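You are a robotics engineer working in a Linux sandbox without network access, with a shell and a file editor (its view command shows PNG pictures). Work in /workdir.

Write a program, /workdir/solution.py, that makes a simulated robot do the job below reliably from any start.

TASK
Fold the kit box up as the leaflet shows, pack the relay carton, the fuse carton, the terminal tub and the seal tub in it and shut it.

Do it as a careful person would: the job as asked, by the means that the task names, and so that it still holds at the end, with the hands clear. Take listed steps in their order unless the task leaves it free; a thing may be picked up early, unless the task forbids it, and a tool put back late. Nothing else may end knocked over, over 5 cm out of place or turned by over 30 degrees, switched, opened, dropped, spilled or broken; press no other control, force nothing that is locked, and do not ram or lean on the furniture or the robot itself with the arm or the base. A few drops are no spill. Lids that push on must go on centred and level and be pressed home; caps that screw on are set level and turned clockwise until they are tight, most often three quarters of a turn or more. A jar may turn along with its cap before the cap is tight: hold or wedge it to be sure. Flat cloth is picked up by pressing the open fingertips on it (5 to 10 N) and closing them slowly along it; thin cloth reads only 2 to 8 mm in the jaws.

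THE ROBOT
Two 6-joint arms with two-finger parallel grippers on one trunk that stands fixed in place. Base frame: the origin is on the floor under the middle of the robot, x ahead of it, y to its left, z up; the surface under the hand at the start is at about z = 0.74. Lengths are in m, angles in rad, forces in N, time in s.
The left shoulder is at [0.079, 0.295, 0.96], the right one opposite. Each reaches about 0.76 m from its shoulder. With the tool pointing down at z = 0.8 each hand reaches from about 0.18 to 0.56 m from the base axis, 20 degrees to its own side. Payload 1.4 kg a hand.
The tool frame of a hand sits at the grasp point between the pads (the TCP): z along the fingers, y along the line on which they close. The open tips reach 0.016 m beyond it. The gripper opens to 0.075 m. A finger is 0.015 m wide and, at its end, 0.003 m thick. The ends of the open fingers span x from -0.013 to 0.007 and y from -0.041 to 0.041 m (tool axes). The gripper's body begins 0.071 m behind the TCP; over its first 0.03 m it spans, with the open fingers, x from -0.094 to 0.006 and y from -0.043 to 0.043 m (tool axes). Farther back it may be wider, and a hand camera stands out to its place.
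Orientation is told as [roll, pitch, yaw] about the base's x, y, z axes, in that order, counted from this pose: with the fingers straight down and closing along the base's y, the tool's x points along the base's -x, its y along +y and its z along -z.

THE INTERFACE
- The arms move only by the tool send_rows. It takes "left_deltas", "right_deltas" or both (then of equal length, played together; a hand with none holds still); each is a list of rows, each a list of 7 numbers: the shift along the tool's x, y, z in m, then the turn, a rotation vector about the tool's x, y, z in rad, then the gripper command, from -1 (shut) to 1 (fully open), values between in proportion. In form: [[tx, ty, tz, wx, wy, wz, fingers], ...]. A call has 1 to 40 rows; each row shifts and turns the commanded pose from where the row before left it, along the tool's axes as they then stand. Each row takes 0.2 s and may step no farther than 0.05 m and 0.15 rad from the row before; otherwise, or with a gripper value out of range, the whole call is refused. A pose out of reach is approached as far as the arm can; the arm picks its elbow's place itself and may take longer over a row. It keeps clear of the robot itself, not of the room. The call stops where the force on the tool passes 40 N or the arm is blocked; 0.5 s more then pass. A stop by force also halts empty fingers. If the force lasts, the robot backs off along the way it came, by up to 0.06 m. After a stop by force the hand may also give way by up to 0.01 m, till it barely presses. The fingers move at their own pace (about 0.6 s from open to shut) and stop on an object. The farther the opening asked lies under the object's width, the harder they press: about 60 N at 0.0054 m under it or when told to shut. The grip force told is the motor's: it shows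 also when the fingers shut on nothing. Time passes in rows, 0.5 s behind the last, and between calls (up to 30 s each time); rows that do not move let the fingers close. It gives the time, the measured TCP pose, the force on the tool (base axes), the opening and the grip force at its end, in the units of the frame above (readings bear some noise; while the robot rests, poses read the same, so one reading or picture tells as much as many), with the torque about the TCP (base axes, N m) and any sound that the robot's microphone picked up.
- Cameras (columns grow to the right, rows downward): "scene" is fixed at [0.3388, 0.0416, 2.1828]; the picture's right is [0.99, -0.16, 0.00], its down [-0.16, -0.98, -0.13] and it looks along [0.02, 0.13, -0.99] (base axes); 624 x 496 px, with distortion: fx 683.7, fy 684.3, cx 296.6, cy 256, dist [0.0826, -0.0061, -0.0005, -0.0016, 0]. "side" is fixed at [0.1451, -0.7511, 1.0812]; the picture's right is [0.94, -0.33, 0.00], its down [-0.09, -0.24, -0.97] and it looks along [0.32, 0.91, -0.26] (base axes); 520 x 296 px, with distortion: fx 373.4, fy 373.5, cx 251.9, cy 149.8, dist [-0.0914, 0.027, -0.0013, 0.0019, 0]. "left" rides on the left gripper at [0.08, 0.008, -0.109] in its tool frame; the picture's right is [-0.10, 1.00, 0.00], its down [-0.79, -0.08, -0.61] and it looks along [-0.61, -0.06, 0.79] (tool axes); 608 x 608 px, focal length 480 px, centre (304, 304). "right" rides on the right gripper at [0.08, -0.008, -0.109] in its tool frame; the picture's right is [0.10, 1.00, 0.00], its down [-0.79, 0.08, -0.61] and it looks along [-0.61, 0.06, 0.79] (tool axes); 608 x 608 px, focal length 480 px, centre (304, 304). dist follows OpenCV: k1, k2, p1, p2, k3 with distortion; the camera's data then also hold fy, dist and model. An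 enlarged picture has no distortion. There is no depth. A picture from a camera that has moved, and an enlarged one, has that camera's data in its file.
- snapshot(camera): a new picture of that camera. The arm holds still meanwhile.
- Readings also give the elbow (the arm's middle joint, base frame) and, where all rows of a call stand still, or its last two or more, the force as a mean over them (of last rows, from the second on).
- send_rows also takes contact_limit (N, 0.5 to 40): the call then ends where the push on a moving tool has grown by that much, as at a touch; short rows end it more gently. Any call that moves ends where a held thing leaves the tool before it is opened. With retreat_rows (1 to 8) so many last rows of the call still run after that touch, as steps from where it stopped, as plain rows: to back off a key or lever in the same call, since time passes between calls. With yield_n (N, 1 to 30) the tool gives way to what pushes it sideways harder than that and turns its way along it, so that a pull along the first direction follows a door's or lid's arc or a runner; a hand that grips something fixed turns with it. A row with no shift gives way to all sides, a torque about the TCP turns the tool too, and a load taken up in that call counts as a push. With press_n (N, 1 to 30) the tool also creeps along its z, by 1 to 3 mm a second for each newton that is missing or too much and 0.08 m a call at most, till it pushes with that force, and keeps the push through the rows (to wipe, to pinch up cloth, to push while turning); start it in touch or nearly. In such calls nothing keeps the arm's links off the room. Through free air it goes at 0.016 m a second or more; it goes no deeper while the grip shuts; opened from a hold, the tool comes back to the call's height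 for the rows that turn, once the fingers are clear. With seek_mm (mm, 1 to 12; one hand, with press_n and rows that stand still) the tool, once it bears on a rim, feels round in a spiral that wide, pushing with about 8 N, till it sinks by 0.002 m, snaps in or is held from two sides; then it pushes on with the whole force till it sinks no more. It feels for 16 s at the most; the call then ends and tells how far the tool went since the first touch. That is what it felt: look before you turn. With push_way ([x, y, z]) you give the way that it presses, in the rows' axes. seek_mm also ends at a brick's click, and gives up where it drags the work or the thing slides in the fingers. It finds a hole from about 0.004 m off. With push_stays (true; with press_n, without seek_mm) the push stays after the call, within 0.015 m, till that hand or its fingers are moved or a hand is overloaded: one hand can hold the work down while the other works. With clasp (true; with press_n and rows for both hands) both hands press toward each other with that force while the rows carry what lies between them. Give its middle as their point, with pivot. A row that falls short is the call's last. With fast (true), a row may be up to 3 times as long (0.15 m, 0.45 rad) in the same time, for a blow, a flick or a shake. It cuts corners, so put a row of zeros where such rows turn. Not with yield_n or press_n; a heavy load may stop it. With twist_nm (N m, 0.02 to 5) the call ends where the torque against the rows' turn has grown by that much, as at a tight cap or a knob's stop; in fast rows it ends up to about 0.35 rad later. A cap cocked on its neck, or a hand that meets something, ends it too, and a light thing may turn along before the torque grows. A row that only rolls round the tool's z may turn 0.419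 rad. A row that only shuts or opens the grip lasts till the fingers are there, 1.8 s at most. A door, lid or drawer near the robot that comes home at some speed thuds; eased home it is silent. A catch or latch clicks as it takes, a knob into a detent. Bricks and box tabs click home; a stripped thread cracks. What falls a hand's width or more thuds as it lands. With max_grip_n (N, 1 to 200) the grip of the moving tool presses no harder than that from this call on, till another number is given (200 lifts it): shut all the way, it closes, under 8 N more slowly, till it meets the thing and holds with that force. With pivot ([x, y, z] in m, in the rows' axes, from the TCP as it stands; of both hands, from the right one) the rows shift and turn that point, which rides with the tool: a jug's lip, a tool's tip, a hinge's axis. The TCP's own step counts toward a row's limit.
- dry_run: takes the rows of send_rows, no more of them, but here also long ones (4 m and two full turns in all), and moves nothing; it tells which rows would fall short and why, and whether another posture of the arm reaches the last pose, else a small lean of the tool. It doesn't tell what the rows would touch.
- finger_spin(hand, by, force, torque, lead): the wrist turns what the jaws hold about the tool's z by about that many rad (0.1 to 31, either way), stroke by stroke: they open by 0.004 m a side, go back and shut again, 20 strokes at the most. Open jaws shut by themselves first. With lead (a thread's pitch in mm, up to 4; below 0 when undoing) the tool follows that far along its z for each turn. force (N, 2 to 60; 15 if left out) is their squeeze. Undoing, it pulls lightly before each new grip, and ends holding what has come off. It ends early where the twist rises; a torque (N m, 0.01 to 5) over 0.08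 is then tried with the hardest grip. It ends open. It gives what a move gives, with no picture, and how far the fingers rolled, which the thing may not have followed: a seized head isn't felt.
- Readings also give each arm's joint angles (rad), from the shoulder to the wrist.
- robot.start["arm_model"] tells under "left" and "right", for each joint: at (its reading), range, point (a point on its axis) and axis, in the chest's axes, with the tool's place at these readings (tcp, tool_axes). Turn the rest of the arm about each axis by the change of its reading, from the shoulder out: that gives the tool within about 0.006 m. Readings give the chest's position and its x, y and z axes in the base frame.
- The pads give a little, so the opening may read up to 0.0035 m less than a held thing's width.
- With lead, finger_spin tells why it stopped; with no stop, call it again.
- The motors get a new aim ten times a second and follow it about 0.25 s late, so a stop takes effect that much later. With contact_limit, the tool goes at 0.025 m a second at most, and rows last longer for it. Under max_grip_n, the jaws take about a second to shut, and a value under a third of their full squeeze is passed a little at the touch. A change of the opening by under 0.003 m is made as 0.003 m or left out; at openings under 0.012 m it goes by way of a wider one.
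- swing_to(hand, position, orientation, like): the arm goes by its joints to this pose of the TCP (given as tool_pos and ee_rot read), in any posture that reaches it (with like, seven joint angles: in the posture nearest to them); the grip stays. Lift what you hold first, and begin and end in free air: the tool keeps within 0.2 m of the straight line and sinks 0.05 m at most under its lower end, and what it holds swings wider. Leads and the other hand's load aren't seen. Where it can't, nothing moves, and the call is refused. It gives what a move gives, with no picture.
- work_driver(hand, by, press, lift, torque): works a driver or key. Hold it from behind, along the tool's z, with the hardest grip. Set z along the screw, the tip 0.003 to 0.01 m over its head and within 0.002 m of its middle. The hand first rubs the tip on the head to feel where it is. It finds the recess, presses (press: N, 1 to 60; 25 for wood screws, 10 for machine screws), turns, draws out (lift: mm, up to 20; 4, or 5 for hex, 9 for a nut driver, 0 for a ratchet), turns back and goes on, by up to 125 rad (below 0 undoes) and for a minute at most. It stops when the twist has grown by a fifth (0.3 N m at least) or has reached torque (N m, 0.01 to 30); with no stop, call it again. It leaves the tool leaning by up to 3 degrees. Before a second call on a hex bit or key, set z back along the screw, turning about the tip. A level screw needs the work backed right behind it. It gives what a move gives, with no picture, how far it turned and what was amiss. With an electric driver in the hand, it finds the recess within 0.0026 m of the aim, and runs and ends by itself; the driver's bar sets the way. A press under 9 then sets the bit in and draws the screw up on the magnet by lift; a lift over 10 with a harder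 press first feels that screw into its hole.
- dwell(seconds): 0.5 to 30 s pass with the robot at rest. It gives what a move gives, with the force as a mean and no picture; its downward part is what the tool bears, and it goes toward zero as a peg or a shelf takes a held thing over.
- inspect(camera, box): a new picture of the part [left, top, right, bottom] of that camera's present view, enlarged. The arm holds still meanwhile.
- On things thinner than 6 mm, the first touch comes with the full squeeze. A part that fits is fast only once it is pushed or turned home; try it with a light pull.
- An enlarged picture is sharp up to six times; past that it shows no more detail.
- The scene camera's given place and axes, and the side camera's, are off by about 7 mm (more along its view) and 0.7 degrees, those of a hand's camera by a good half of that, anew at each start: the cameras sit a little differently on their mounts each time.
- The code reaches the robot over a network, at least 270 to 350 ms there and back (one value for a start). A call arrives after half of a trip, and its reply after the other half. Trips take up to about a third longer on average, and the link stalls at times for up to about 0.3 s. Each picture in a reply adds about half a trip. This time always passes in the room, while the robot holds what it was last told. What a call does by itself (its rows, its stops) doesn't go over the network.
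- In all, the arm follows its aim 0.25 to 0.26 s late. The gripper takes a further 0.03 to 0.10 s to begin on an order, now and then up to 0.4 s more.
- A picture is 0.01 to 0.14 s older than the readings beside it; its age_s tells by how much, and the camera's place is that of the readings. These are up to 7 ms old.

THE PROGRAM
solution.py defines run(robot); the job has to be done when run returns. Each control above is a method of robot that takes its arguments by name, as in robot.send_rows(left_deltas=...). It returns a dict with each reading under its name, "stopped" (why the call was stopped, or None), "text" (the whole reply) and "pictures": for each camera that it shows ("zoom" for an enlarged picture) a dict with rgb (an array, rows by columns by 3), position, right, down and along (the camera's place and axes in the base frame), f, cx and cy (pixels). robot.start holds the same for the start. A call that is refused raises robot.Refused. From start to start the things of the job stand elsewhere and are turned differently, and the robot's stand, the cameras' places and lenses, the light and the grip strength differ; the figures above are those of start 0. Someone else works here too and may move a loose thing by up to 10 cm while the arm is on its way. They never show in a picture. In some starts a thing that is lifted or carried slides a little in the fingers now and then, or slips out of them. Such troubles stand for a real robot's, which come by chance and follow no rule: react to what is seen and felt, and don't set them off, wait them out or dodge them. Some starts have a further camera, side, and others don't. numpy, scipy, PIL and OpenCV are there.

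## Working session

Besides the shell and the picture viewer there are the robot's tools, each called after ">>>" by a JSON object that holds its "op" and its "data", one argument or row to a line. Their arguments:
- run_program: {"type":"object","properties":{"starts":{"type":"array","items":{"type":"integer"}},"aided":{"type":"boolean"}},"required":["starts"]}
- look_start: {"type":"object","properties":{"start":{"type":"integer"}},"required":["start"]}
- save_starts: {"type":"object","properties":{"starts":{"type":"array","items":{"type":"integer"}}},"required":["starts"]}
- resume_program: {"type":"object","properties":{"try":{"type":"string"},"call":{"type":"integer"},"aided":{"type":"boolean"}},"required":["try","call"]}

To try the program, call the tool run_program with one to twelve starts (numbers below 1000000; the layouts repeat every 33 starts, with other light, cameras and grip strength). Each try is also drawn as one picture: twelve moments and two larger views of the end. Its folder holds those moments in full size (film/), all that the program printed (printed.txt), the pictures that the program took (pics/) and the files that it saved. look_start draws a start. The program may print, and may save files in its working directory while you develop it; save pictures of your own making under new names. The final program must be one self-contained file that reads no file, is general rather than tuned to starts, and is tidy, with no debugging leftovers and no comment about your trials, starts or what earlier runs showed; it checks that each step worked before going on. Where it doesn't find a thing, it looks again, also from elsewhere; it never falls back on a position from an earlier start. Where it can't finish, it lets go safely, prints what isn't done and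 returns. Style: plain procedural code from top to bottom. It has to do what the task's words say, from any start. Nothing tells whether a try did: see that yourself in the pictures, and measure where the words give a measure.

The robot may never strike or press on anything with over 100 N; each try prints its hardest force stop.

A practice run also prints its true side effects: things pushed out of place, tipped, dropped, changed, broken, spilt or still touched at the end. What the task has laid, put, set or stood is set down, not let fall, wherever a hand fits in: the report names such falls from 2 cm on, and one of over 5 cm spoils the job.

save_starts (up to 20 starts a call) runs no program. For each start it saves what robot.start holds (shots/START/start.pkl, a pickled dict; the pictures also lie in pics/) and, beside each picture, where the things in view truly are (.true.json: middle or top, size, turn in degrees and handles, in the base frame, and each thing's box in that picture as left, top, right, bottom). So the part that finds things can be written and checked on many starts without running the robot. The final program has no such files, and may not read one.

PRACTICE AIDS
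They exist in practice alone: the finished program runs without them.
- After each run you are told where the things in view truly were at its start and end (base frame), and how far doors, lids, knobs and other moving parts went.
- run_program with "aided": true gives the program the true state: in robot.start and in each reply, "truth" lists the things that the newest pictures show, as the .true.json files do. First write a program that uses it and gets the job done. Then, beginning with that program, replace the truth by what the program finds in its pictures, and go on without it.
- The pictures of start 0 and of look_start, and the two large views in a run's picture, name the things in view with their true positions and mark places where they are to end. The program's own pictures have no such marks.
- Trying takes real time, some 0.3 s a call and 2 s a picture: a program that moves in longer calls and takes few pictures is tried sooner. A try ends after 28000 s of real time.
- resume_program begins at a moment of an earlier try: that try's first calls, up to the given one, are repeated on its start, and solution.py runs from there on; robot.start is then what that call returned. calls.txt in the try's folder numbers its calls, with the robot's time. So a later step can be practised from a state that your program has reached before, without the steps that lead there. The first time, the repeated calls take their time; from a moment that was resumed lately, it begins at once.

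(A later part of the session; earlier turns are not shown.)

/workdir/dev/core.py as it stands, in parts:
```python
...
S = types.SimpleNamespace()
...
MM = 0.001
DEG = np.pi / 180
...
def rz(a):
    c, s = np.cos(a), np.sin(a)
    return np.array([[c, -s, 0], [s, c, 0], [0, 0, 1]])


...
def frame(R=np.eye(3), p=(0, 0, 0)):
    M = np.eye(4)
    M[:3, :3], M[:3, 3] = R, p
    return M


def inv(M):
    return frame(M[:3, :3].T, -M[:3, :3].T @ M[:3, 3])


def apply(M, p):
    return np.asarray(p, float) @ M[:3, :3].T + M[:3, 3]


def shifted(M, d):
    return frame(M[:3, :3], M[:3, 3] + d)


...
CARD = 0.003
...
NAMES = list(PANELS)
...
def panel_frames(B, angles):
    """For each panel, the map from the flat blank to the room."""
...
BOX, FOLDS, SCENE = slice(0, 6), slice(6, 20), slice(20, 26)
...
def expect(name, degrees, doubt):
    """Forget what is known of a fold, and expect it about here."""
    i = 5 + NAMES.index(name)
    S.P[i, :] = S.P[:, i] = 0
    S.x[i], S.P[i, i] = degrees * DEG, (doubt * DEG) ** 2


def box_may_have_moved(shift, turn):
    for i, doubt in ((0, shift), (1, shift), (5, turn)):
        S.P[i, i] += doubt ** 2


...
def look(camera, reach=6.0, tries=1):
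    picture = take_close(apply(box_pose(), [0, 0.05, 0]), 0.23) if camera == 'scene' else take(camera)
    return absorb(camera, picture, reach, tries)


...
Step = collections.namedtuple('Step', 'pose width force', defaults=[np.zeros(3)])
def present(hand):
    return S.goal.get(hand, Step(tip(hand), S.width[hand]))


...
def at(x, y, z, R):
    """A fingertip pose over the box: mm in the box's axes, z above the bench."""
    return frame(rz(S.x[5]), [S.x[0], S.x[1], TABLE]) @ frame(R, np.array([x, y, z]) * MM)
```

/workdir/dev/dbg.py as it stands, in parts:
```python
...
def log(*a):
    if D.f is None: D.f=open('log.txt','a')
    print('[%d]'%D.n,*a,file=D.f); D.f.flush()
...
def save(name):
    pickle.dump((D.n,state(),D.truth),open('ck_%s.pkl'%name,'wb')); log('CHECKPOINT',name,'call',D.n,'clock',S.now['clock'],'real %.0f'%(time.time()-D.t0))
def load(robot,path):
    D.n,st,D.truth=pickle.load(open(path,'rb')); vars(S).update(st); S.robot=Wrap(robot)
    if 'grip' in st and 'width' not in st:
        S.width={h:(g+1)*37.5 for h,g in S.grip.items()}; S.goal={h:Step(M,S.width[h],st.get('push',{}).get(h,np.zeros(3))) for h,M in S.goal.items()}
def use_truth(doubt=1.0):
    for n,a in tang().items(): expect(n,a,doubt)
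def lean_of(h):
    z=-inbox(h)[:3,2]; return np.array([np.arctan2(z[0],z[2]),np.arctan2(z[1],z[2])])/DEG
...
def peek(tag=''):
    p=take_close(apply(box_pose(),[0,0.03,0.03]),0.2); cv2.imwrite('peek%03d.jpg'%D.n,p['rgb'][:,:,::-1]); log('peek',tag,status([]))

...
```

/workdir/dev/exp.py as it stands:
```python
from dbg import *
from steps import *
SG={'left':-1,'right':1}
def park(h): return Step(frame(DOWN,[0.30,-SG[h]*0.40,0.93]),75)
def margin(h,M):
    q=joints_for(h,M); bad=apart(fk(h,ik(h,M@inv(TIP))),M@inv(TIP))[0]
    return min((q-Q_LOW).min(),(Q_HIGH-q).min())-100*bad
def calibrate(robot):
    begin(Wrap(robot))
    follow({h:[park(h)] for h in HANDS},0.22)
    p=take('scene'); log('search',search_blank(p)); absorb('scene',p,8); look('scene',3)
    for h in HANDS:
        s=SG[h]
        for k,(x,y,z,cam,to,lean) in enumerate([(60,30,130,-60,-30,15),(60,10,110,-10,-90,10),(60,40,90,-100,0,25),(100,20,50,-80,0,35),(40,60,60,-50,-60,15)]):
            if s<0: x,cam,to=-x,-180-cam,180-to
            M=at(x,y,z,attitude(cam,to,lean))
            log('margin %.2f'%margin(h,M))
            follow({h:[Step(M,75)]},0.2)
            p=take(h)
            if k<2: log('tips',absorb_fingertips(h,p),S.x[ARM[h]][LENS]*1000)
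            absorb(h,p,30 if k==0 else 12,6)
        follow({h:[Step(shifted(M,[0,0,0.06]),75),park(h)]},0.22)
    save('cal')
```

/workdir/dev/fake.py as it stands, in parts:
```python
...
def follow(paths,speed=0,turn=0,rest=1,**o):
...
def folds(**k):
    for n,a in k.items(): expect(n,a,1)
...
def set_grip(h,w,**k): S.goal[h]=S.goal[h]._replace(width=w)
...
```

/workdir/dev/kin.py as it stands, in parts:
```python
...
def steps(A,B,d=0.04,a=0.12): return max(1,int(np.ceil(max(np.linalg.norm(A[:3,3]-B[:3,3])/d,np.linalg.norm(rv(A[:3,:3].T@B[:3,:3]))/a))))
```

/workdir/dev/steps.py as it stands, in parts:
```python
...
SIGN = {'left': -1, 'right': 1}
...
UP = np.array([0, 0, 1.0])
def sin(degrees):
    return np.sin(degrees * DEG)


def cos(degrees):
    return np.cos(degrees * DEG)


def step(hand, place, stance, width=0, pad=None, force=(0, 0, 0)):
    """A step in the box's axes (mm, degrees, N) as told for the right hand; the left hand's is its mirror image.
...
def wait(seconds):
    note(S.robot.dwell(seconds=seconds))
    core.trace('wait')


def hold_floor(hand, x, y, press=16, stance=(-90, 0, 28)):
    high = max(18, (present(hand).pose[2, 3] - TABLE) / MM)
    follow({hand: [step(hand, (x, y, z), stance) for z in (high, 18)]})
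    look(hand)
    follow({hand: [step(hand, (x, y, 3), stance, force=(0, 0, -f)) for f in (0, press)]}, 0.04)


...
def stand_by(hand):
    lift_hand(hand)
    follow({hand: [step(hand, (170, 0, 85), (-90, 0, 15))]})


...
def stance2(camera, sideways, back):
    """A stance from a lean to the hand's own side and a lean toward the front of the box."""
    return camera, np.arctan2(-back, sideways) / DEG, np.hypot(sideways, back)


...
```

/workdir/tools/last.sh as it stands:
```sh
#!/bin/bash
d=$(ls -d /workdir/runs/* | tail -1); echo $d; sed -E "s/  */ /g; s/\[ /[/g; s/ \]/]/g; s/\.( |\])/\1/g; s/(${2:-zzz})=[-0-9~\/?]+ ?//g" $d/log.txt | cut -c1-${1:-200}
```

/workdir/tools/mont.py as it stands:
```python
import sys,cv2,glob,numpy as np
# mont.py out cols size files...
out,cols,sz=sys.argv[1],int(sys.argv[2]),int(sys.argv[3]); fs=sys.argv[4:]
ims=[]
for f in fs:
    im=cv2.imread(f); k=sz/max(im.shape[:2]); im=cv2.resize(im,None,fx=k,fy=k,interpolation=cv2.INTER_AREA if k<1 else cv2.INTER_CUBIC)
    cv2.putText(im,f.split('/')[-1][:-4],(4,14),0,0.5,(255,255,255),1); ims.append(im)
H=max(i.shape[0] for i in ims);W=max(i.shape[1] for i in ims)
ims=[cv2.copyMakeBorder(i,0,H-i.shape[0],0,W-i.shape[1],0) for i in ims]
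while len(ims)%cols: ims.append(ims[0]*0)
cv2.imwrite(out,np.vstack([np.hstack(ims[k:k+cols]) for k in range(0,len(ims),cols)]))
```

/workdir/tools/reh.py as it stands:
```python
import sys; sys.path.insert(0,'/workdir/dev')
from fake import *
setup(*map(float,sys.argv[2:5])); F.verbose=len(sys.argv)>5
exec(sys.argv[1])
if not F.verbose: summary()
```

```bash
cd /workdir; tools/last.sh 190 'rbe|lbe'
```

```text
/workdir/runs/037_start24
[98] prise_front R[15 -154.4 10.2] e[2.7 -2.2 -1.4] F[-1 0 2] w24 | rside=86 lside=87 rfe=88 lfe=88 (431 0 741 y-90 t0)
[99] look right True fit 0.54 n 524 0.1s jump [-2.3 1.2 0.1] box [423.4 -3.4] -90.5 (431 0 741 y-90 t0) rside=86~3/86 lside=89~0/87 rfe=90~0/88 lfe=87~1/88 
[100] prise_front R[16.3 -141.3 4.3] e[4.1 2.9 0.7] F[3 -11 7] w25 | rside=86 lside=87 rfe=88 lfe=88 (431 -1 741 y-90 t0)
[101] prise_front R[17.1 -138.5 22.3] e[4.8 3.7 0.8] F[1 -9 -1] w25 | rside=86 lside=87 rfe=88 lfe=88 front=6 top=6 inner=5 (432 -1 741 y-90 t0)
[102] prise_front R[14.6 -157 7.4] e[2.4 -0.9 -1.2] F[-2 2 -2] w24 | rside=86 lside=87 rfe=88 lfe=88 front=1 top=1 inner=1 (432 -1 741 y-90 t0)
[103] prise_front R[16.6 -143.1 7.8] e[3.9 2 1.2] F[2 -8 6] w24 | rside=86 lside=87 rfe=88 lfe=88 top=1 inner=1 (432 -1 741 y-90 t0)
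[104] prise_front R[11.9 -96.1 76.5] e[-0.8 11 10] F[0 -2 -2] w24 | rside=86 lside=87 rfe=88 lfe=88 front=53 top=9 inner=8 (432 -1 741 y-90 t0)
[105] prise_front R[14.6 -158 26.1] e[1.9 1.1 -0.4] F[0 1 2] w24 | rside=86 lside=87 rfe=88 lfe=88 front=18 (433 -1 741 y-90 t0)
[105] CHECKPOINT prised call 105 clock 334.6 real 42
[106] roll_front R[24.5 -87.3 75] e[-1.2 4.4 0.7] F[2 -3 -1] w14 | rside=86 lside=87 rfe=88 lfe=88 front=76 top=6 inner=5 (433 -1 741 y-90 t0)
[107] roll_front R[24.8 -70.6 76.3] e[-0.7 4.1 1.1] F[1 -3 1] w24 | rside=86 lside=87 rfe=90 lfe=90 front=91 top=9 inner=7 (433 -1 741 y-90 t0)
[108] roll_front R[25.8 -58.4 70.4] e[0.3 8.8 -1.5] F[0 -7 2] w32 | rside=86 lside=87 rfe=92 lfe=91 front=91 top=30 inner=13 (433 -1 741 y-90 t0)
[109] roll_front R[25.5 -54.6 65.4] e[-0.2 4.5 0.2] F[1 -5 3] w35 | rside=86 lside=87 rfe=92 lfe=91 front=91 top=45 inner=13 (433 -1 741 y-90 t0)
[110] roll_front R[25.5 -50 53.9] e[-0.5 2.5 -0.6] F[1 -3 4] w38 | rside=86 lside=88 rfe=94 lfe=92 front=91 top=68 inner=13 (433 -1 741 y-90 t0)
[111] roll_front R[28.8 -54.5 35.6] e[2.8 -3.4 -7.1] F[-3 2 7] w38 | rside=90 lside=90 rfe=91 lfe=90 front=88 top=98 inner=16 (433 -1 741 y-90 t0)
[112] peek | rside=90 lside=90 rfe=91 lfe=90 front=88 top=98 inner=16 (433 -1 741 y-90 t0)
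[113] roll_front R[30.6 -67.9 19.3] e[4.6 -15.9 -13.6] F[-2 6 7] w36 | rside=90 lside=90 rfe=90 lfe=90 front=88 top=98 inner=60 (433 -1 741 y-90 t0)
[114] roll_front R[28.8 -65.7 18.7] e[2.8 -10.5 -7] F[0 6 5] w30 | rside=90 lside=90 rfe=90 lfe=90 front=88 top=97 inner=60 (433 -1 741 y-90 t0)
[115] peek | rside=90 lside=90 rfe=90 lfe=90 front=88 top=97 inner=60 (433 -1 741 y-90 t0)
[116] roll_front R[27.3 -59.8 18] e[1.3 -1.3 -2.9] F[-1 5 2] w24 | rside=90 lside=90 rfe=90 lfe=90 front=88 top=97 inner=60 (433 -1 741 y-90 t0)
[117] roll_front R[27.2 -57.9 17.4] e[1.2 2.3 -1.6] F[0 4 2] w20 | rside=90 lside=90 rfe=90 lfe=90 front=88 top=96 inner=62 (432 -1 741 y-90 t0)
[119] wait | rside=89 lside=89 rfe=90 lfe=90 front=90 top=81 inner=83 (433 -1 741 y-90 t0) t357 real 80
[119] L[-36.5 13.6 3.2] e[-3 -0.8 0.2] F[-2 -3 23] w0 R[27.3 -58.6 17.6] e[1.3 1.6 -1.4] F[1 0 4] w17 | rside=89 lside=89 rfe=90 lfe=90 front=90 top=81 inner=83 (433 -1 741 y-90 t0)
[120] peek | rside=89 lside=89 rfe=90 lfe=90 front=90 top=80 inner=83 (433 -1 741 y-90 t0)
[120] CHECKPOINT rolled call 120 clock 356.8 real 82
```

```bash
cd /workdir; cat > /tmp/a.py <<'E'
import sys,pickle; sys.path.insert(0,'/workdir/dev'); sys.path.insert(0,'/workdir/tools')
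from exp import *
n,st,tr=pickle.load(open('/workdir/runs/037_start24/ck_rolled.pkl','rb')); vars(S).update(st)
print({k:v for k,v in S.now.items() if 'right' in k and 'joint' not in k}); print(lean_of('right'))
for k in ('kit box','kit box inner wall','kit box wall top','kit box front wall'): print(tr[k])
E
python3 /tmp/a.py; python3 tools/mont.py view/a.jpg 3 560 runs/037_start24/peek*.jpg
```

```text
{'right_tool_pos': [0.3704, -0.0319, 0.7742], 'right_ee_rot': [-0.016, -0.522, 1.559], 'right_wrist_force': [0.3, -1.1, 3.7], 'right_mean force': [0.6, -0.55, 3.41], 'right_ft_torque': [-0.03, -0.76, 0.04], 'right_gripper_width': 0.017, 'right_finger_force': 41.2, 'right_elbow': [0.1961, -0.201, 1.179]}
[29.6 -0.5]
{'name': 'kit box', 'centre': [0.433, -0.001, 0.741], 'size': [0.173, 0.133, 0.003], 'yaw': -90.0, 'tilt': 0, 'foot_top_z': [0.74, 0.743]}
{'name': 'kit box inner wall', 'centre': [0.379, -0.001, 0.765], 'handles': [[0.382, -0.001, 0.753]], 'moves': 'turns', 'axis': [0.0, 1.0, 0.0], 'pivot': [0.373, -0.001, 0.786], 'now': 83.1, 'shut_open': [90.0, 0.0]}
{'name': 'kit box wall top', 'centre': [0.37, -0.001, 0.785], 'moves': 'turns', 'axis': [0.0, 1.0, 0.0], 'pivot': [0.366, -0.001, 0.785], 'now': 80.5, 'shut_open': [90.0, 0.0]}
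{'name': 'kit box front wall', 'centre': [0.366, -0.001, 0.763], 'moves': 'turns', 'axis': [0.0, 1.0, 0.0], 'pivot': [0.366, -0.001, 0.741], 'now': 90.2, 'shut_open': [90.0, 0.0]}
```

View /workdir/runs/037_start24/film.png

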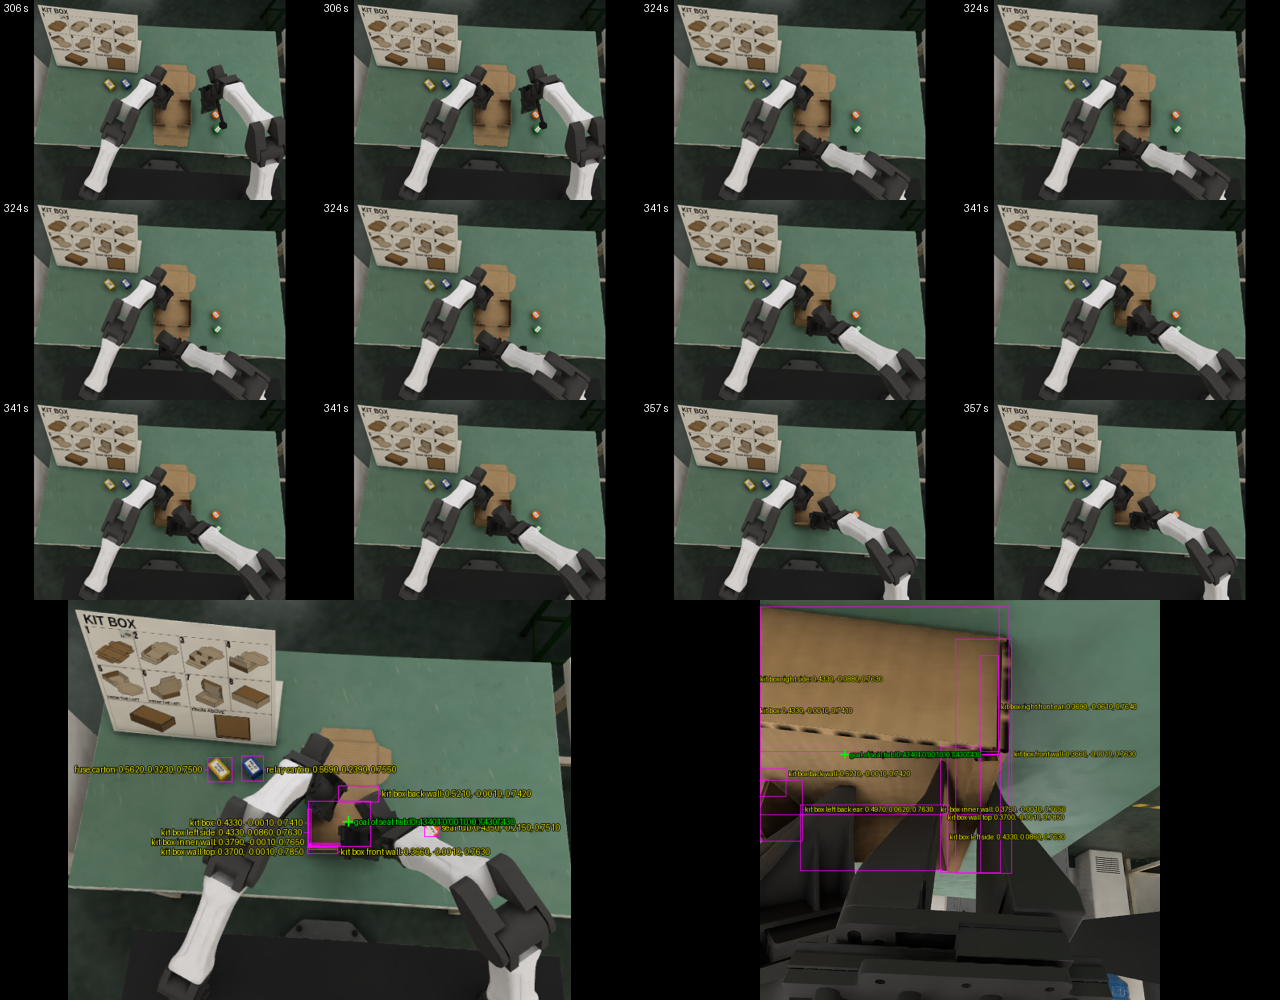

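```bash
cd /workdir; cat > solution.py <<'E'
import sys; sys.path.insert(0,'/workdir/dev')
from exp import *
def run(robot):
    load(robot,'/workdir/runs/037_start24/ck_rolled.pkl')
    h='right'
    for back,y,z in ((0,-60,17),(4,-60,17),(8,-61,17),(12,-62,17),(0,-62,17),(-6,-62,17),(6,-62,17),(12,-62,17),(0,-63,17)):
        follow({h:[step(h,(27,y,z),stance2(0,30,back),0)]},0.03,0.2,rest=2)
        log(back,lean_of(h),S.now['right_finger_force'])
    set_grip(h,30); wait(1); peek()
    save('rolled')
E
```

```text
(no output)
```

>>> {"op": "resume_program", "data": {
  "try": "037_start24",
  "call": 120,
  "aided": true
}}

```text
start 24: the program ran to its end; ended at 380 s after 12 calls; force stops 0; side effects: kit box is still touched; picture: runs/038_start24/film.png
truly, at the start (base frame, m): kit box middle [0.393, 0.037, 0.741], turned -81.0 degrees; relay carton middle [0.569, 0.239, 0.755], turned -139.0 degrees; kit box inside top [0.395, 0.038, 0.743], turned -81.0 degrees; fuse carton middle [0.562, 0.323, 0.75], turned -135.0 degrees; terminal tub middle [0.363, -0.221, 0.753], turned -41.0 degrees; seal tub middle [0.435, -0.215, 0.751], turned 36.0 degrees; kit box right front ear middle [0.321, -0.084, 0.741], turned to -0.0 degrees (shut 90.0, open 0.0); kit box right side middle [0.411, -0.069, 0.741], turned to 0.0 degrees (shut 90.0, open 0.0); kit box front wall middle [0.306, 0.023, 0.741], turned to -0.0 degrees (shut 90.0, open 0.0); kit box wall top middle [0.281, 0.019, 0.741], turned to -0.0 degrees (shut 90.0, open 0.0); kit box inner wall middle [0.257, 0.015, 0.741], turned to -0.0 degrees (shut 90.0, open 0.0); kit box right back ear middle [0.497, -0.055, 0.741], turned to 0.0 degrees (shut 90.0, open 0.0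); kit box back wall middle [0.48, 0.052, 0.741], turned to -0.0 degrees (shut 90.0, open 0.0); kit box left front ear middle [0.286, 0.129, 0.741], turned to -0.0 degrees (shut 90.0, open 0.0); kit box left side middle [0.375, 0.144, 0.741], turned to 0.0 degrees (shut 90.0, open 0.0); kit box right lid wing middle [0.581, -0.031, 0.741], turned to 0.0 degrees (shut 90.0, open 0.0)
truly, at the end (base frame, m): kit box middle [0.432, -0.003, 0.741], turned -91.0 degrees; relay carton middle [0.569, 0.239, 0.755], turned -139.0 degrees; kit box inside top [0.433, -0.003, 0.743], turned -91.0 degrees; fuse carton middle [0.562, 0.323, 0.75], turned -135.0 degrees; terminal tub middle [0.363, -0.221, 0.753], turned -41.0 degrees; seal tub middle [0.435, -0.215, 0.751], turned 36.0 degrees; kit box right front ear middle [0.367, -0.062, 0.764], turned to 89.5 degrees (shut 90.0, open 0.0); kit box inner wall middle [0.372, -0.002, 0.765], turned to 103.7 degrees (shut 90.0, open 0.0); kit box front wall middle [0.365, -0.001, 0.763], turned to 89.6 degrees (shut 90.0, open 0.0); kit box wall top middle [0.368, -0.002, 0.785], turned to 75.0 degrees (shut 90.0, open 0.0); kit box left side middle [0.433, 0.084, 0.763], turned to 88.4 degrees (shut 90.0, open 0.0); kit box left back ear middle [0.497, 0.059, 0.764], turned to 87.2 degrees (shut 90.0, open 0.0); kit box left front ear middle [0.369, 0.058, 0.764], turned to 89.5 degrees (shut 90.0, open 0.0); kit box right side middle [0.43, -0.09, 0.763], turned to 88.4 degrees (shut 90.0, open 0.0); kit box back wall middle [0.52, -0.004, 0.741], turned to 0.0 degrees (shut 90.0, open 0.0); kit box right back ear middle [0.494, -0.066, 0.764], turned to 88.6 degrees (shut 90.0, open 0.0)
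truly, parts that move: kit box right front ear turns from 90 (shut) to 0 (open) degrees: -0 at the start, -0 to 94.4 on the way, 89.5 at the end; kit box right side turns from 90 (shut) to 0 (open) degrees: 0 at the start, 0 to 90.2 on the way, 88.4 at the end; kit box front wall turns from 90 (shut) to 0 (open) degrees: -0 at the start, -0 to 90.7 on the way, 89.6 at the end; kit box wall top turns from 90 (shut) to 0 (open) degrees: -0 at the start, -0 to 97.6 on the way, 75 at the end; kit box inner wall turns from 90 (shut) to 0 (open) degrees: -0 at the start, -0 to 111.5 on the way, 103.7 at the end; kit box right back ear turns from 90 (shut) to 0 (open) degrees: 0 at the start, 0 to 88.6 on the way, 88.6 at the end; kit box back wall turns from 90 (shut) to 0 (open) degrees: -0 at the start, -0 to -0 on the way, 0 at the end; kit box left front ear turns from 90 (shut) to 0 (open) degrees: -0 at the start, -0 to 92 on the way, 89.5 at the end
```

```bash
cd /workdir; tools/last.sh 190 'rbe|lbe|rfe|lfe'
```

```text
/workdir/runs/038_start24
[121] run R[28 -58 17.4] e[1 2 0.4] F[2 -2 5] w16 | rside=89 lside=89 front=90 top=79 inner=86 (433 -1 741 y-90 t0)
[121] 0 [29.5 -0.6] 37.9
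[122] run R[27.7 -61.4 17.9] e[0.7 -1.4 0.9] F[-3 3 0] w10 | rside=88 lside=88 front=90 top=70 inner=108 (433 -1 741 y-90 t0)
[122] 4 [30 -4.2] 48.7
[123] run R[27.7 -61 18.2] e[0.7 -0 1.2] F[-2 9 0] w11 | rside=88 lside=88 front=90 top=68 inner=109 (432 -1 741 y-90 t0)
[123] 8 [30.3 -7.9] 50.5
[124] run R[27.8 -61.3 18.6] e[0.8 0.7 1.6] F[-1 9 0] w13 | rside=88 lside=88 front=89 top=65 inner=108 (432 -2 741 y-91 t0)
[124] 12 [30.9 -12.3] 50.9
[125] run R[28.2 -62.7 18] e[1.2 -0.7 1] F[1 -4 2] w9 | rside=88 lside=88 front=90 top=70 inner=110 (432 -2 741 y-91 t0)
[125] 0 [30.2 -0.4] 42.7
[126] run R[28.8 -62.6 18] e[1.8 -0.6 1] F[3 -7 3] w10 | rside=88 lside=88 front=91 top=74 inner=106 (432 -2 741 y-91 t0)
[126] -6 [29.3 5.8] 48.2
[127] run R[28.3 -62.1 18.2] e[1.3 -0.1 1.2] F[-2 8 0] w10 | rside=88 lside=88 front=90 top=67 inner=112 (432 -2 741 y-91 t0)
[127] 6 [30.5 -6] 50.4
[128] run R[28.5 -61.6 18.7] e[1.5 0.4 1.7] F[0 8 1] w13 | rside=88 lside=88 front=90 top=62 inner=111 (432 -3 742 y-91 t0)
[128] 12 [30.9 -12.2] 50.9
[129] run R[29 -62.9 18.3] e[2 0.1 1.3] F[2 -4 3] w9 | rside=88 lside=88 front=90 top=74 inner=106 (432 -3 741 y-91 t0)
[129] 0 [30.8 0.1] 44.0
[131] wait | rside=88 lside=88 front=90 top=75 inner=104 (432 -3 741 y-91 t0) t379 real 125
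[132] peek | rside=88 lside=88 front=90 top=75 inner=104 (432 -3 741 y-91 t0)
[132] CHECKPOINT rolled call 132 clock 379.1 real 126
```

```bash
cd /workdir; cat > solution.py <<'E'
import sys; sys.path.insert(0,'/workdir/dev')
from exp import *
def run(robot):
    load(robot,'/workdir/runs/038_start24/ck_rolled.pkl')
    h='right'; use_truth(2); box_may_have_moved(0.003,0.02)
    follow({h:[step(h,(29,-63,70),stance2(0,25,0),30)]})
    P=lambda z,f=0,x=20: step(h,(x,-61,z),stance2(-80,12,5),0,force=(0,0,-f))
    follow({h:[P(70),P(58)]}); look(h)
    for f in (5,12,18,24,30):
        follow({h:[P(46,f)]},0.03,rest=2); log(S.now['text'].split('\n')[-1][:100], [k for k in S.now if not k.startswith(('left','right'))])
    follow({h:[P(47),P(70)]}); wait(3)
    stand_by(h); stand_by('left'); wait(3); peek()
    save('tray')
E
python3 tools/reh.py "tray(); hold_floor('left',33,14,18,stance2(-45,33,-6)); h='right'; follow({h:[step(h,(29,-63,70),stance2(0,25,0),30)]}); P=lambda z,f=0,x=20: step(h,(x,-61,z),stance2(-80,12,5),0,force=(0,0,-f)); follow({h:[P(70),P(58)]}); follow({h:[P(46,30)]})" 0.427 0.0 -90 v
```

```text
hold_floor l   j 0.38 l4@0 gap 336 body/finger@1 x 106 fore z 67 body card 13 finger/lside@1
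hold_floor l   j 0.83 l3@0 gap 356 body/finger@0 x 367 cam z 52 body card 0 finger/lside@0
<module> r     j 0.67 r4@0 gap 58 fore/nose@0 x 298 finger z 135 cam card 24 finger/front@0
<module> r     j 0.84 r4@0 gap 31 fore/nose@1 x 347 finger z 131 body card 11 finger/top@1
<module> r     j 0.89 r4@0 gap 25 body/body@0 x 345 body z 119 body card -1 finger/top@0
```

>>> {"op": "resume_program", "data": {
  "try": "038_start24",
  "call": 132,
  "aided": true
}}

```text
start 24: the program ran to its end; ended at 415 s after 16 calls; force stops 0; side effects: none; picture: runs/039_start24/film.png
truly, at the start (base frame, m): kit box middle [0.393, 0.037, 0.741], turned -81.0 degrees; relay carton middle [0.569, 0.239, 0.755], turned -139.0 degrees; kit box inside top [0.395, 0.038, 0.743], turned -81.0 degrees; fuse carton middle [0.562, 0.323, 0.75], turned -135.0 degrees; terminal tub middle [0.363, -0.221, 0.753], turned -41.0 degrees; seal tub middle [0.435, -0.215, 0.751], turned 36.0 degrees; kit box right front ear middle [0.321, -0.084, 0.741], turned to -0.0 degrees (shut 90.0, open 0.0); kit box right side middle [0.411, -0.069, 0.741], turned to 0.0 degrees (shut 90.0, open 0.0); kit box front wall middle [0.306, 0.023, 0.741], turned to -0.0 degrees (shut 90.0, open 0.0); kit box wall top middle [0.281, 0.019, 0.741], turned to -0.0 degrees (shut 90.0, open 0.0); kit box inner wall middle [0.257, 0.015, 0.741], turned to -0.0 degrees (shut 90.0, open 0.0); kit box right back ear middle [0.497, -0.055, 0.741], turned to 0.0 degrees (shut 90.0, open 0.0); kit box back wall middle [0.48, 0.052, 0.741], turned to -0.0 degrees (shut 90.0, open 0.0); kit box left front ear middle [0.286, 0.129, 0.741], turned to -0.0 degrees (shut 90.0, open 0.0);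 kit box left side middle [0.375, 0.144, 0.741], turned to 0.0 degrees (shut 90.0, open 0.0); kit box right lid wing middle [0.581, -0.031, 0.741], turned to 0.0 degrees (shut 90.0, open 0.0)
truly, at the end (base frame, m): kit box middle [0.432, -0.003, 0.742], turned -91.0 degrees; relay carton middle [0.569, 0.239, 0.755], turned -139.0 degrees; kit box inside top [0.433, -0.003, 0.743], turned -91.0 degrees; fuse carton middle [0.562, 0.323, 0.75], turned -135.0 degrees; terminal tub middle [0.363, -0.221, 0.753], turned -41.0 degrees; seal tub middle [0.435, -0.215, 0.751], turned 36.0 degrees; kit box left side middle [0.433, 0.084, 0.763], turned to 88.7 degrees (shut 90.0, open 0.0); kit box right side middle [0.43, -0.09, 0.763], turned to 88.7 degrees (shut 90.0, open 0.0); kit box left back ear middle [0.497, 0.059, 0.763], turned to 87.2 degrees (shut 90.0, open 0.0); kit box right back ear middle [0.494, -0.067, 0.763], turned to 88.6 degrees (shut 90.0, open 0.0); kit box left front ear middle [0.369, 0.058, 0.764], turned to 89.5 degrees (shut 90.0, open 0.0); kit box right front ear middle [0.367, -0.062, 0.764], turned to 89.5 degrees (shut 90.0, open 0.0); kit box wall top middle [0.368, -0.002, 0.785], turned to 83.3 degrees (shut 90.0, open 0.0); kit box inner wall middle [0.372, -0.002, 0.764], turned to 95.7 degrees (shut 90.0, open 0.0); kit box front wall middle [0.365, -0.002, 0.763], turned to 89.3 degrees (shut 90.0, open 0.0); kit box left lid wing middle [0.607, 0.092, 0.742], turned to 0.0 degrees (shut 90.0, open 0.0)
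truly, parts that move: kit box right front ear turns from 90 (shut) to 0 (open) degrees: -0 at the start, -0 to 90 on the way, 89.5 at the end; kit box right side turns from 90 (shut) to 0 (open) degrees: 0 at the start, 0 to 88.7 on the way, 88.7 at the end; kit box front wall turns from 90 (shut) to 0 (open) degrees: -0 at the start, -0 to 90.6 on the way, 89.3 at the end; kit box wall top turns from 90 (shut) to 0 (open) degrees: -0 at the start, -0 to 83.3 on the way, 83.3 at the end; kit box inner wall turns from 90 (shut) to 0 (open) degrees: -0 at the start, -0 to 111.5 on the way, 95.7 at the end; kit box right back ear turns from 90 (shut) to 0 (open) degrees: 0 at the start, 0 to 88.6 on the way, 88.6 at the end; kit box back wall turns from 90 (shut) to 0 (open) degrees: -0 at the start, -0 to -0 on the way, -0 at the end; kit box left front ear turns from 90 (shut) to 0 (open) degrees: -0 at the start, -0 to 89.5 on the way, 89.5 at the end
```

```bash
cd /workdir; tools/last.sh 190 'rbe|lbe|rfe|lfe'
```

```text
/workdir/runs/039_start24
[133] run R[30.7 -65.8 68.4] e[1.7 -2.8 -1.6] F[0 1 -2] w30 | rside=88 lside=88 front=90 top=75 inner=104 (432 -3 741 y-91 t0)
[134] run R[20.4 -61.4 57.2] e[0.4 -0.4 -0.8] F[-1 -1 1] w0 | rside=88 lside=88 front=90 top=76 inner=103 (432 -3 741 y-91 t0)
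[135] look right True fit 0.96 n 475 0.1s jump [-1.6 -0.2 -0.1] box [423.3 -5.5] -90.9 (432 -3 741 y-91 t0) rside=89~0/88 lside=89~2/88 front=89~1/90 top=75~2/76 inner=104~2/103
[136] TEXT ['heard: click, click']
[136] run R[23.9 -64.1 45.6] e[3.9 -3.1 -0.4] F[-1 0 9] w0 | rside=89 lside=89 front=89 top=81 inner=98 (432 -3 741 y-91 t0)
[136] heard: click, click ['stopped', 'text', 'clock', 'chest position', 'chest axes', 'heard', 'truth', 'pictures']
[137] run R[24.7 -64.5 44.7] e[4.7 -3.5 -1.3] F[-1 0 17] w0 | rside=89 lside=89 front=90 top=82 inner=97 (432 -3 741 y-91 t0)
[137] chest axes: [[1.0, 0.0, 0.0005], [0.0, 1.0, 0.0], [-0.0005, 0.0, 1.0]] ['stopped', 'text', 'clock', 'chest position', 'chest axes', 'truth', 'pictures']
[138] run R[25 -65 43.5] e[5 -4 -2.5] F[-1 -1 23] w0 | rside=89 lside=89 front=90 top=83 inner=96 (432 -3 741 y-91 t0)
[138] chest axes: [[1.0, 0.0, 0.0006], [0.0, 1.0, 0.0], [-0.0006, 0.0, 1.0]] ['stopped', 'text', 'clock', 'chest position', 'chest axes', 'truth', 'pictures']
[139] run R[27.1 -67.1 41.1] e[7.1 -6.1 -4.9] F[-1 1 27] w0 | rside=89 lside=89 front=90 top=83 inner=96 (432 -3 741 y-91 t0)
[139] chest axes: [[1.0, 0.0, 0.0007], [0.0, 1.0, -0.0001], [-0.0007, 0.0001, 1.0]] ['stopped', 'text', 'clock', 'chest position', 'chest axes', 'truth', 'pictures']
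[140] run R[28.5 -68.8 36.7] e[8.5 -7.8 -9.3] F[-2 -1 33] w0 | rside=89 lside=89 front=90 top=83 inner=96 (432 -3 741 y-91 t0)
[140] chest axes: [[1.0, 0.0, 0.0007], [0.0, 1.0, -0.0001], [-0.0007, 0.0001, 1.0]] ['stopped', 'text', 'clock', 'chest position', 'chest axes', 'truth', 'pictures']
[141] run R[22 -61.8 67.4] e[2 -0.8 -2.6] F[-1 -1 -2] w0 | rside=89 lside=89 front=89 top=83 inner=96 (432 -3 741 y-91 t0)
[142] wait | rside=89 lside=89 front=89 top=83 inner=96 (432 -3 741 y-91 t0) t401 real 76
[143] lift_hand R[21.7 -60.5 84.3] e[1.7 0.5 -0.7] F[2 -4 -1] w0 | rside=89 lside=89 front=89 top=83 inner=96 (432 -3 741 y-91 t0)
[144] stand_by R[172.7 -1.4 83.7] e[2.7 -1.4 -1.3] F[1 -3 1] w0 | rside=89 lside=89 front=89 top=83 inner=96 (432 -3 741 y-91 t0)
[145] lift_hand L[-33.8 11.6 87.9] e[1.9 -2.5 2.9] F[-1 -3 -2] w0 | rside=89 lside=89 front=89 top=83 inner=96 (432 -3 742 y-91 t0)
[146] stand_by L[-169.6 -0.1 82.2] e[0.4 -0.1 -2.8] F[2 4 -2] w0 | rside=89 lside=89 front=89 top=83 inner=96 (432 -3 742 y-91 t0)
[147] wait | rside=89 lside=89 front=89 top=83 inner=96 (432 -3 742 y-91 t0) t414 real 88
[148] peek | rside=89 lside=89 front=89 top=83 inner=96 (432 -3 742 y-91 t0)
[148] CHECKPOINT tray call 148 clock 414.0 real 89
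```

```bash
cd /workdir
cat >> dev/steps.py <<'E'
def on_blank(name, place, **folds):
    """A point of a panel (mm, as told on the flat blank) and the panel's axes, in the box's axes, at these folds."""
    angles = S.x[FOLDS].copy()
    for key, degrees in folds.items():
        angles[NAMES.index(key) - 1] = degrees * DEG
    F = panel_frames(frame(p=(0, 0, CARD / 2)), angles)[NAMES.index(name)]
    return apply(F, np.array(place) * MM) / MM, F[:3, :3]


def posed(hand, place, R, width, force=(0, 0, 0)):
    mirror = np.diag([SIGN[hand], 1, 1])
    return Step(at(*mirror @ place, mirror @ R @ np.diag([1, SIGN[hand], 1])), width, rz(S.x[5]) @ mirror @ force)


def pinch(hand, name, place, bearing, camera, width, back_off=0, force=(0, 0, 0), **folds):
    """A step with the jaws about a panel's faces, the fingers pointing along a bearing of the flat blank."""
    point, axes = on_blank(name, (*place, 0), **folds)
    z = np.array([cos(bearing), sin(bearing), 0])
    x = camera * np.cross(UP, z)
    R = axes @ np.stack([x, np.cross(z, x), z], 1)
    return posed(hand, point - back_off * R[:, 2], R, width, force)


def shift_box(hand, x, y, yaw, rise):
    """Carry the pinched box to another place on the bench, ending this high (mm)."""
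    grip = inv(at(0, 0, 0, np.eye(3))) @ present(hand).pose
    S.x[0], S.x[1], S.x[5] = x, y, yaw * DEG
    follow({hand: [Step(at(0, 0, rise, np.eye(3)) @ grip, 0)]}, 0.05, 0.3)


def raise_lid(x, y, yaw):
    def wall(z, width):
        return step('left', (87, 20, z), stance2(-90, 0, 8), width)

    def under(back, lid, out=0, push=0):
        point, _ = on_blank('lid', (100 + out, 168, -1.5), back=back, lid=lid)
        angle = back + lid
        point += [0, 7 * sin(angle), -18 * max(cos(angle), 0)]
        point[2] = max(point[2], 2)
        return step('right', point, stance2(-90, 52, 12), 0, force=(0, -push * sin(angle), push * cos(angle)))
    follow({'left': [wall(85, 30), wall(55, 30)]})
    look('left')
    follow({'left': [wall(22, 30)]}, 0.08)
    set_grip('left', 0)
    follow({'left': [wall(57, 0)]}, 0.05)
    shift_box('left', x, y, yaw, 0)
    beside = under(0, 0, 45)
    follow({'right': [beside._replace(pose=shifted(beside.pose, UP * 0.08)), beside, under(0, 0)]}, 0.1)
    follow({'left': [wall(26, 0)]}, 0.05)
    set_grip('left', 30)
    follow({'left': [wall(70, 30)]})
    hold_floor('left', 30, -10, 18, stance2(-10, 22, 14), False)
    follow({'right': [under(b, 5, 0, f) for b, f in ((10, 3), (20, 3), (35, 2), (50, 1.5), (65, 1.5), (80, 1.5), (92, 2))]}, 0.05)
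    wait(10)
    follow({'right': [under(b, 0) for b in (75, 60, 45)] + [under(40, 0, 45)]}, 0.06)
    expect('back', 53, 6)


def twist_flap(hand, last, back=(53, 80)):
    def P(flap, back, width=0, back_off=0):
        return pinch(hand, 'flap', (55, 254), 195, -1, width, back_off, back=back, lid=0, flap=flap)
    follow({hand: [P(0, back[0], 36, 45)]})
    look(hand)
    follow({hand: [P(0, back[0], 36)]}, 0.06)
    set_grip(hand, 0)
    follow({hand: [P(a, np.interp(a, (0, 40), back)) for a in np.linspace(0, last, 12)]}, 0.05)
    wait(10)
    follow({hand: [P(last * s, np.interp(s, (0.6, 1), (back[0] + 4, back[1]))) for s in (0.8, 0.6)]}, 0.05)
    set_grip(hand, 24)
    follow({hand: [P(last * 0.6, back[0] + 4, 24, 45)]}, 0.06)
    expect('flap', 0.58 * last, 8)


def twist_wing(hand, last, back=(53, 60), bearing=195):
    def P(wing, back, width=0, back_off=0):
        return pinch(hand, 'rwing', (101, 185), bearing, 1, width, back_off, back=back, lid=0, rwing=wing)
    follow({hand: [P(0, back[0], 36, 45)]})
    look(hand)
    follow({hand: [P(0, back[0], 36)]}, 0.06)
    set_grip(hand, 0)
    follow({hand: [P(a, np.interp(a, (0, 40), back)) for a in np.linspace(0, last, 12)]}, 0.05)
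    wait(10)
    follow({hand: [P(last * s, np.interp(s, (0.6, 1), back)) for s in (0.8, 0.6)]}, 0.05)
    set_grip(hand, 24)
    follow({hand: [P(last * 0.6, back[0], 24, 35)]}, 0.06)
    expect(hand[0] + 'wing', 0.58 * last, 8)
E
python3 - <<'E'
s=open('/workdir/dev/steps.py').read()
s=s.replace("stance=(-90, 0, 28)):","stance=(-90, 0, 28), check=True):").replace("""for z in (high, 18)]})
    look(hand)""","""for z in (high, 18)]})
    if check:
        look(hand)""")
open('/workdir/dev/steps.py','w').write(s)
E
python3 tools/reh.py "tray(); stand_by('left'); stand_by('right'); raise_lid(0.39,0,-90); twist_flap('right',150); twist_wing('right',150)" 0.427 0.0 -90 v | tail -n +5
```

```text
raise_lid l    j 0.58 l4@0 gap 166 nose/nose@1 x 425 finger z 137 body card 16 finger/lside@1
raise_lid l    j 0.77 l4@0 gap 163 nose/body@0 x 328 cam z 104 body card 13 finger/lside@0
raise_lid l    j 0.67 l4@0 gap 166 nose/nose@0 x 429 finger z 139 body card 10 finger/lside@0
shift_box l    j 0.76 l4@0 gap 168 nose/nose@0 x 392 finger z 139 body card 10 finger/lside@0
raise_lid r    j 0.61 r3@0 gap 180 nose/body@0 x 430 cam z 18 body 
raise_lid l    j 0.86 l4@0 gap 190 body/body@0 x 292 cam z 108 body card -1 finger/lside@0
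raise_lid l    j 0.72 l4@0 gap 189 finger/body@0 x 293 cam z 123 body card 13 finger/lside@0
hold_floor l   j 0.92 l4@0 gap 163 finger/cam@1 x 287 cam z 81 cam card 23 finger/lside@0
hold_floor l   j 0.96 l3@1 gap 158 finger/cam@0 x 312 body z 66 cam card 15 finger/inner@0
raise_lid r    j 0.62 r5@1 gap 88 body/finger@6 x 337 cam z 21 body 
raise_lid r    j 0.64 r5@3 gap 109 body/finger@0 x 369 cam z 67 body 
twist_flap r   j -0.60 r3@0 gap 137 body/finger@0 x 469 finger z 58 body card -1 finger/rwing@0
twist_flap r   j -0.41 r4@0 gap 138 nose/finger@0 x 475 finger z 65 body card 13 finger/flap@0
twist_flap r   j -0.47 r4@11 gap 60 nose/finger@5 x 329 cam z 32 cam card -1 finger/flap@0
twist_flap r   j 0.13 r4@0 gap 86 body/finger@0 x 360 cam z 75 body card 3 finger/rwing@1
twist_flap r   j 0.25 r5@0 gap 111 body/finger@0 x 438 wrist z 77 body card 4 finger/rwing@0
twist_wing r   j -0.92 r4@0 gap 138 body/finger@0 x 410 cam z 40 cam card 12 finger/rwing@0
twist_wing r   j -0.77 r4@0 gap 115 body/finger@0 x 444 cam z 31 cam card -1 finger/rwing@0
twist_wing r   j -1.31 r4@11 gap -57 nose/nose@11 x 326 cam z 31 cam card 6 finger/rwing@1
twist_wing r   j 0.57 r4@0 gap -40 CMD nose/cam@0 x 347 cam z 116 cam card 9 finger/flap@0
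twist_wing r   j 1.15 r4@0 gap 17 nose/body@0 x 476 finger z 167 cam 
```

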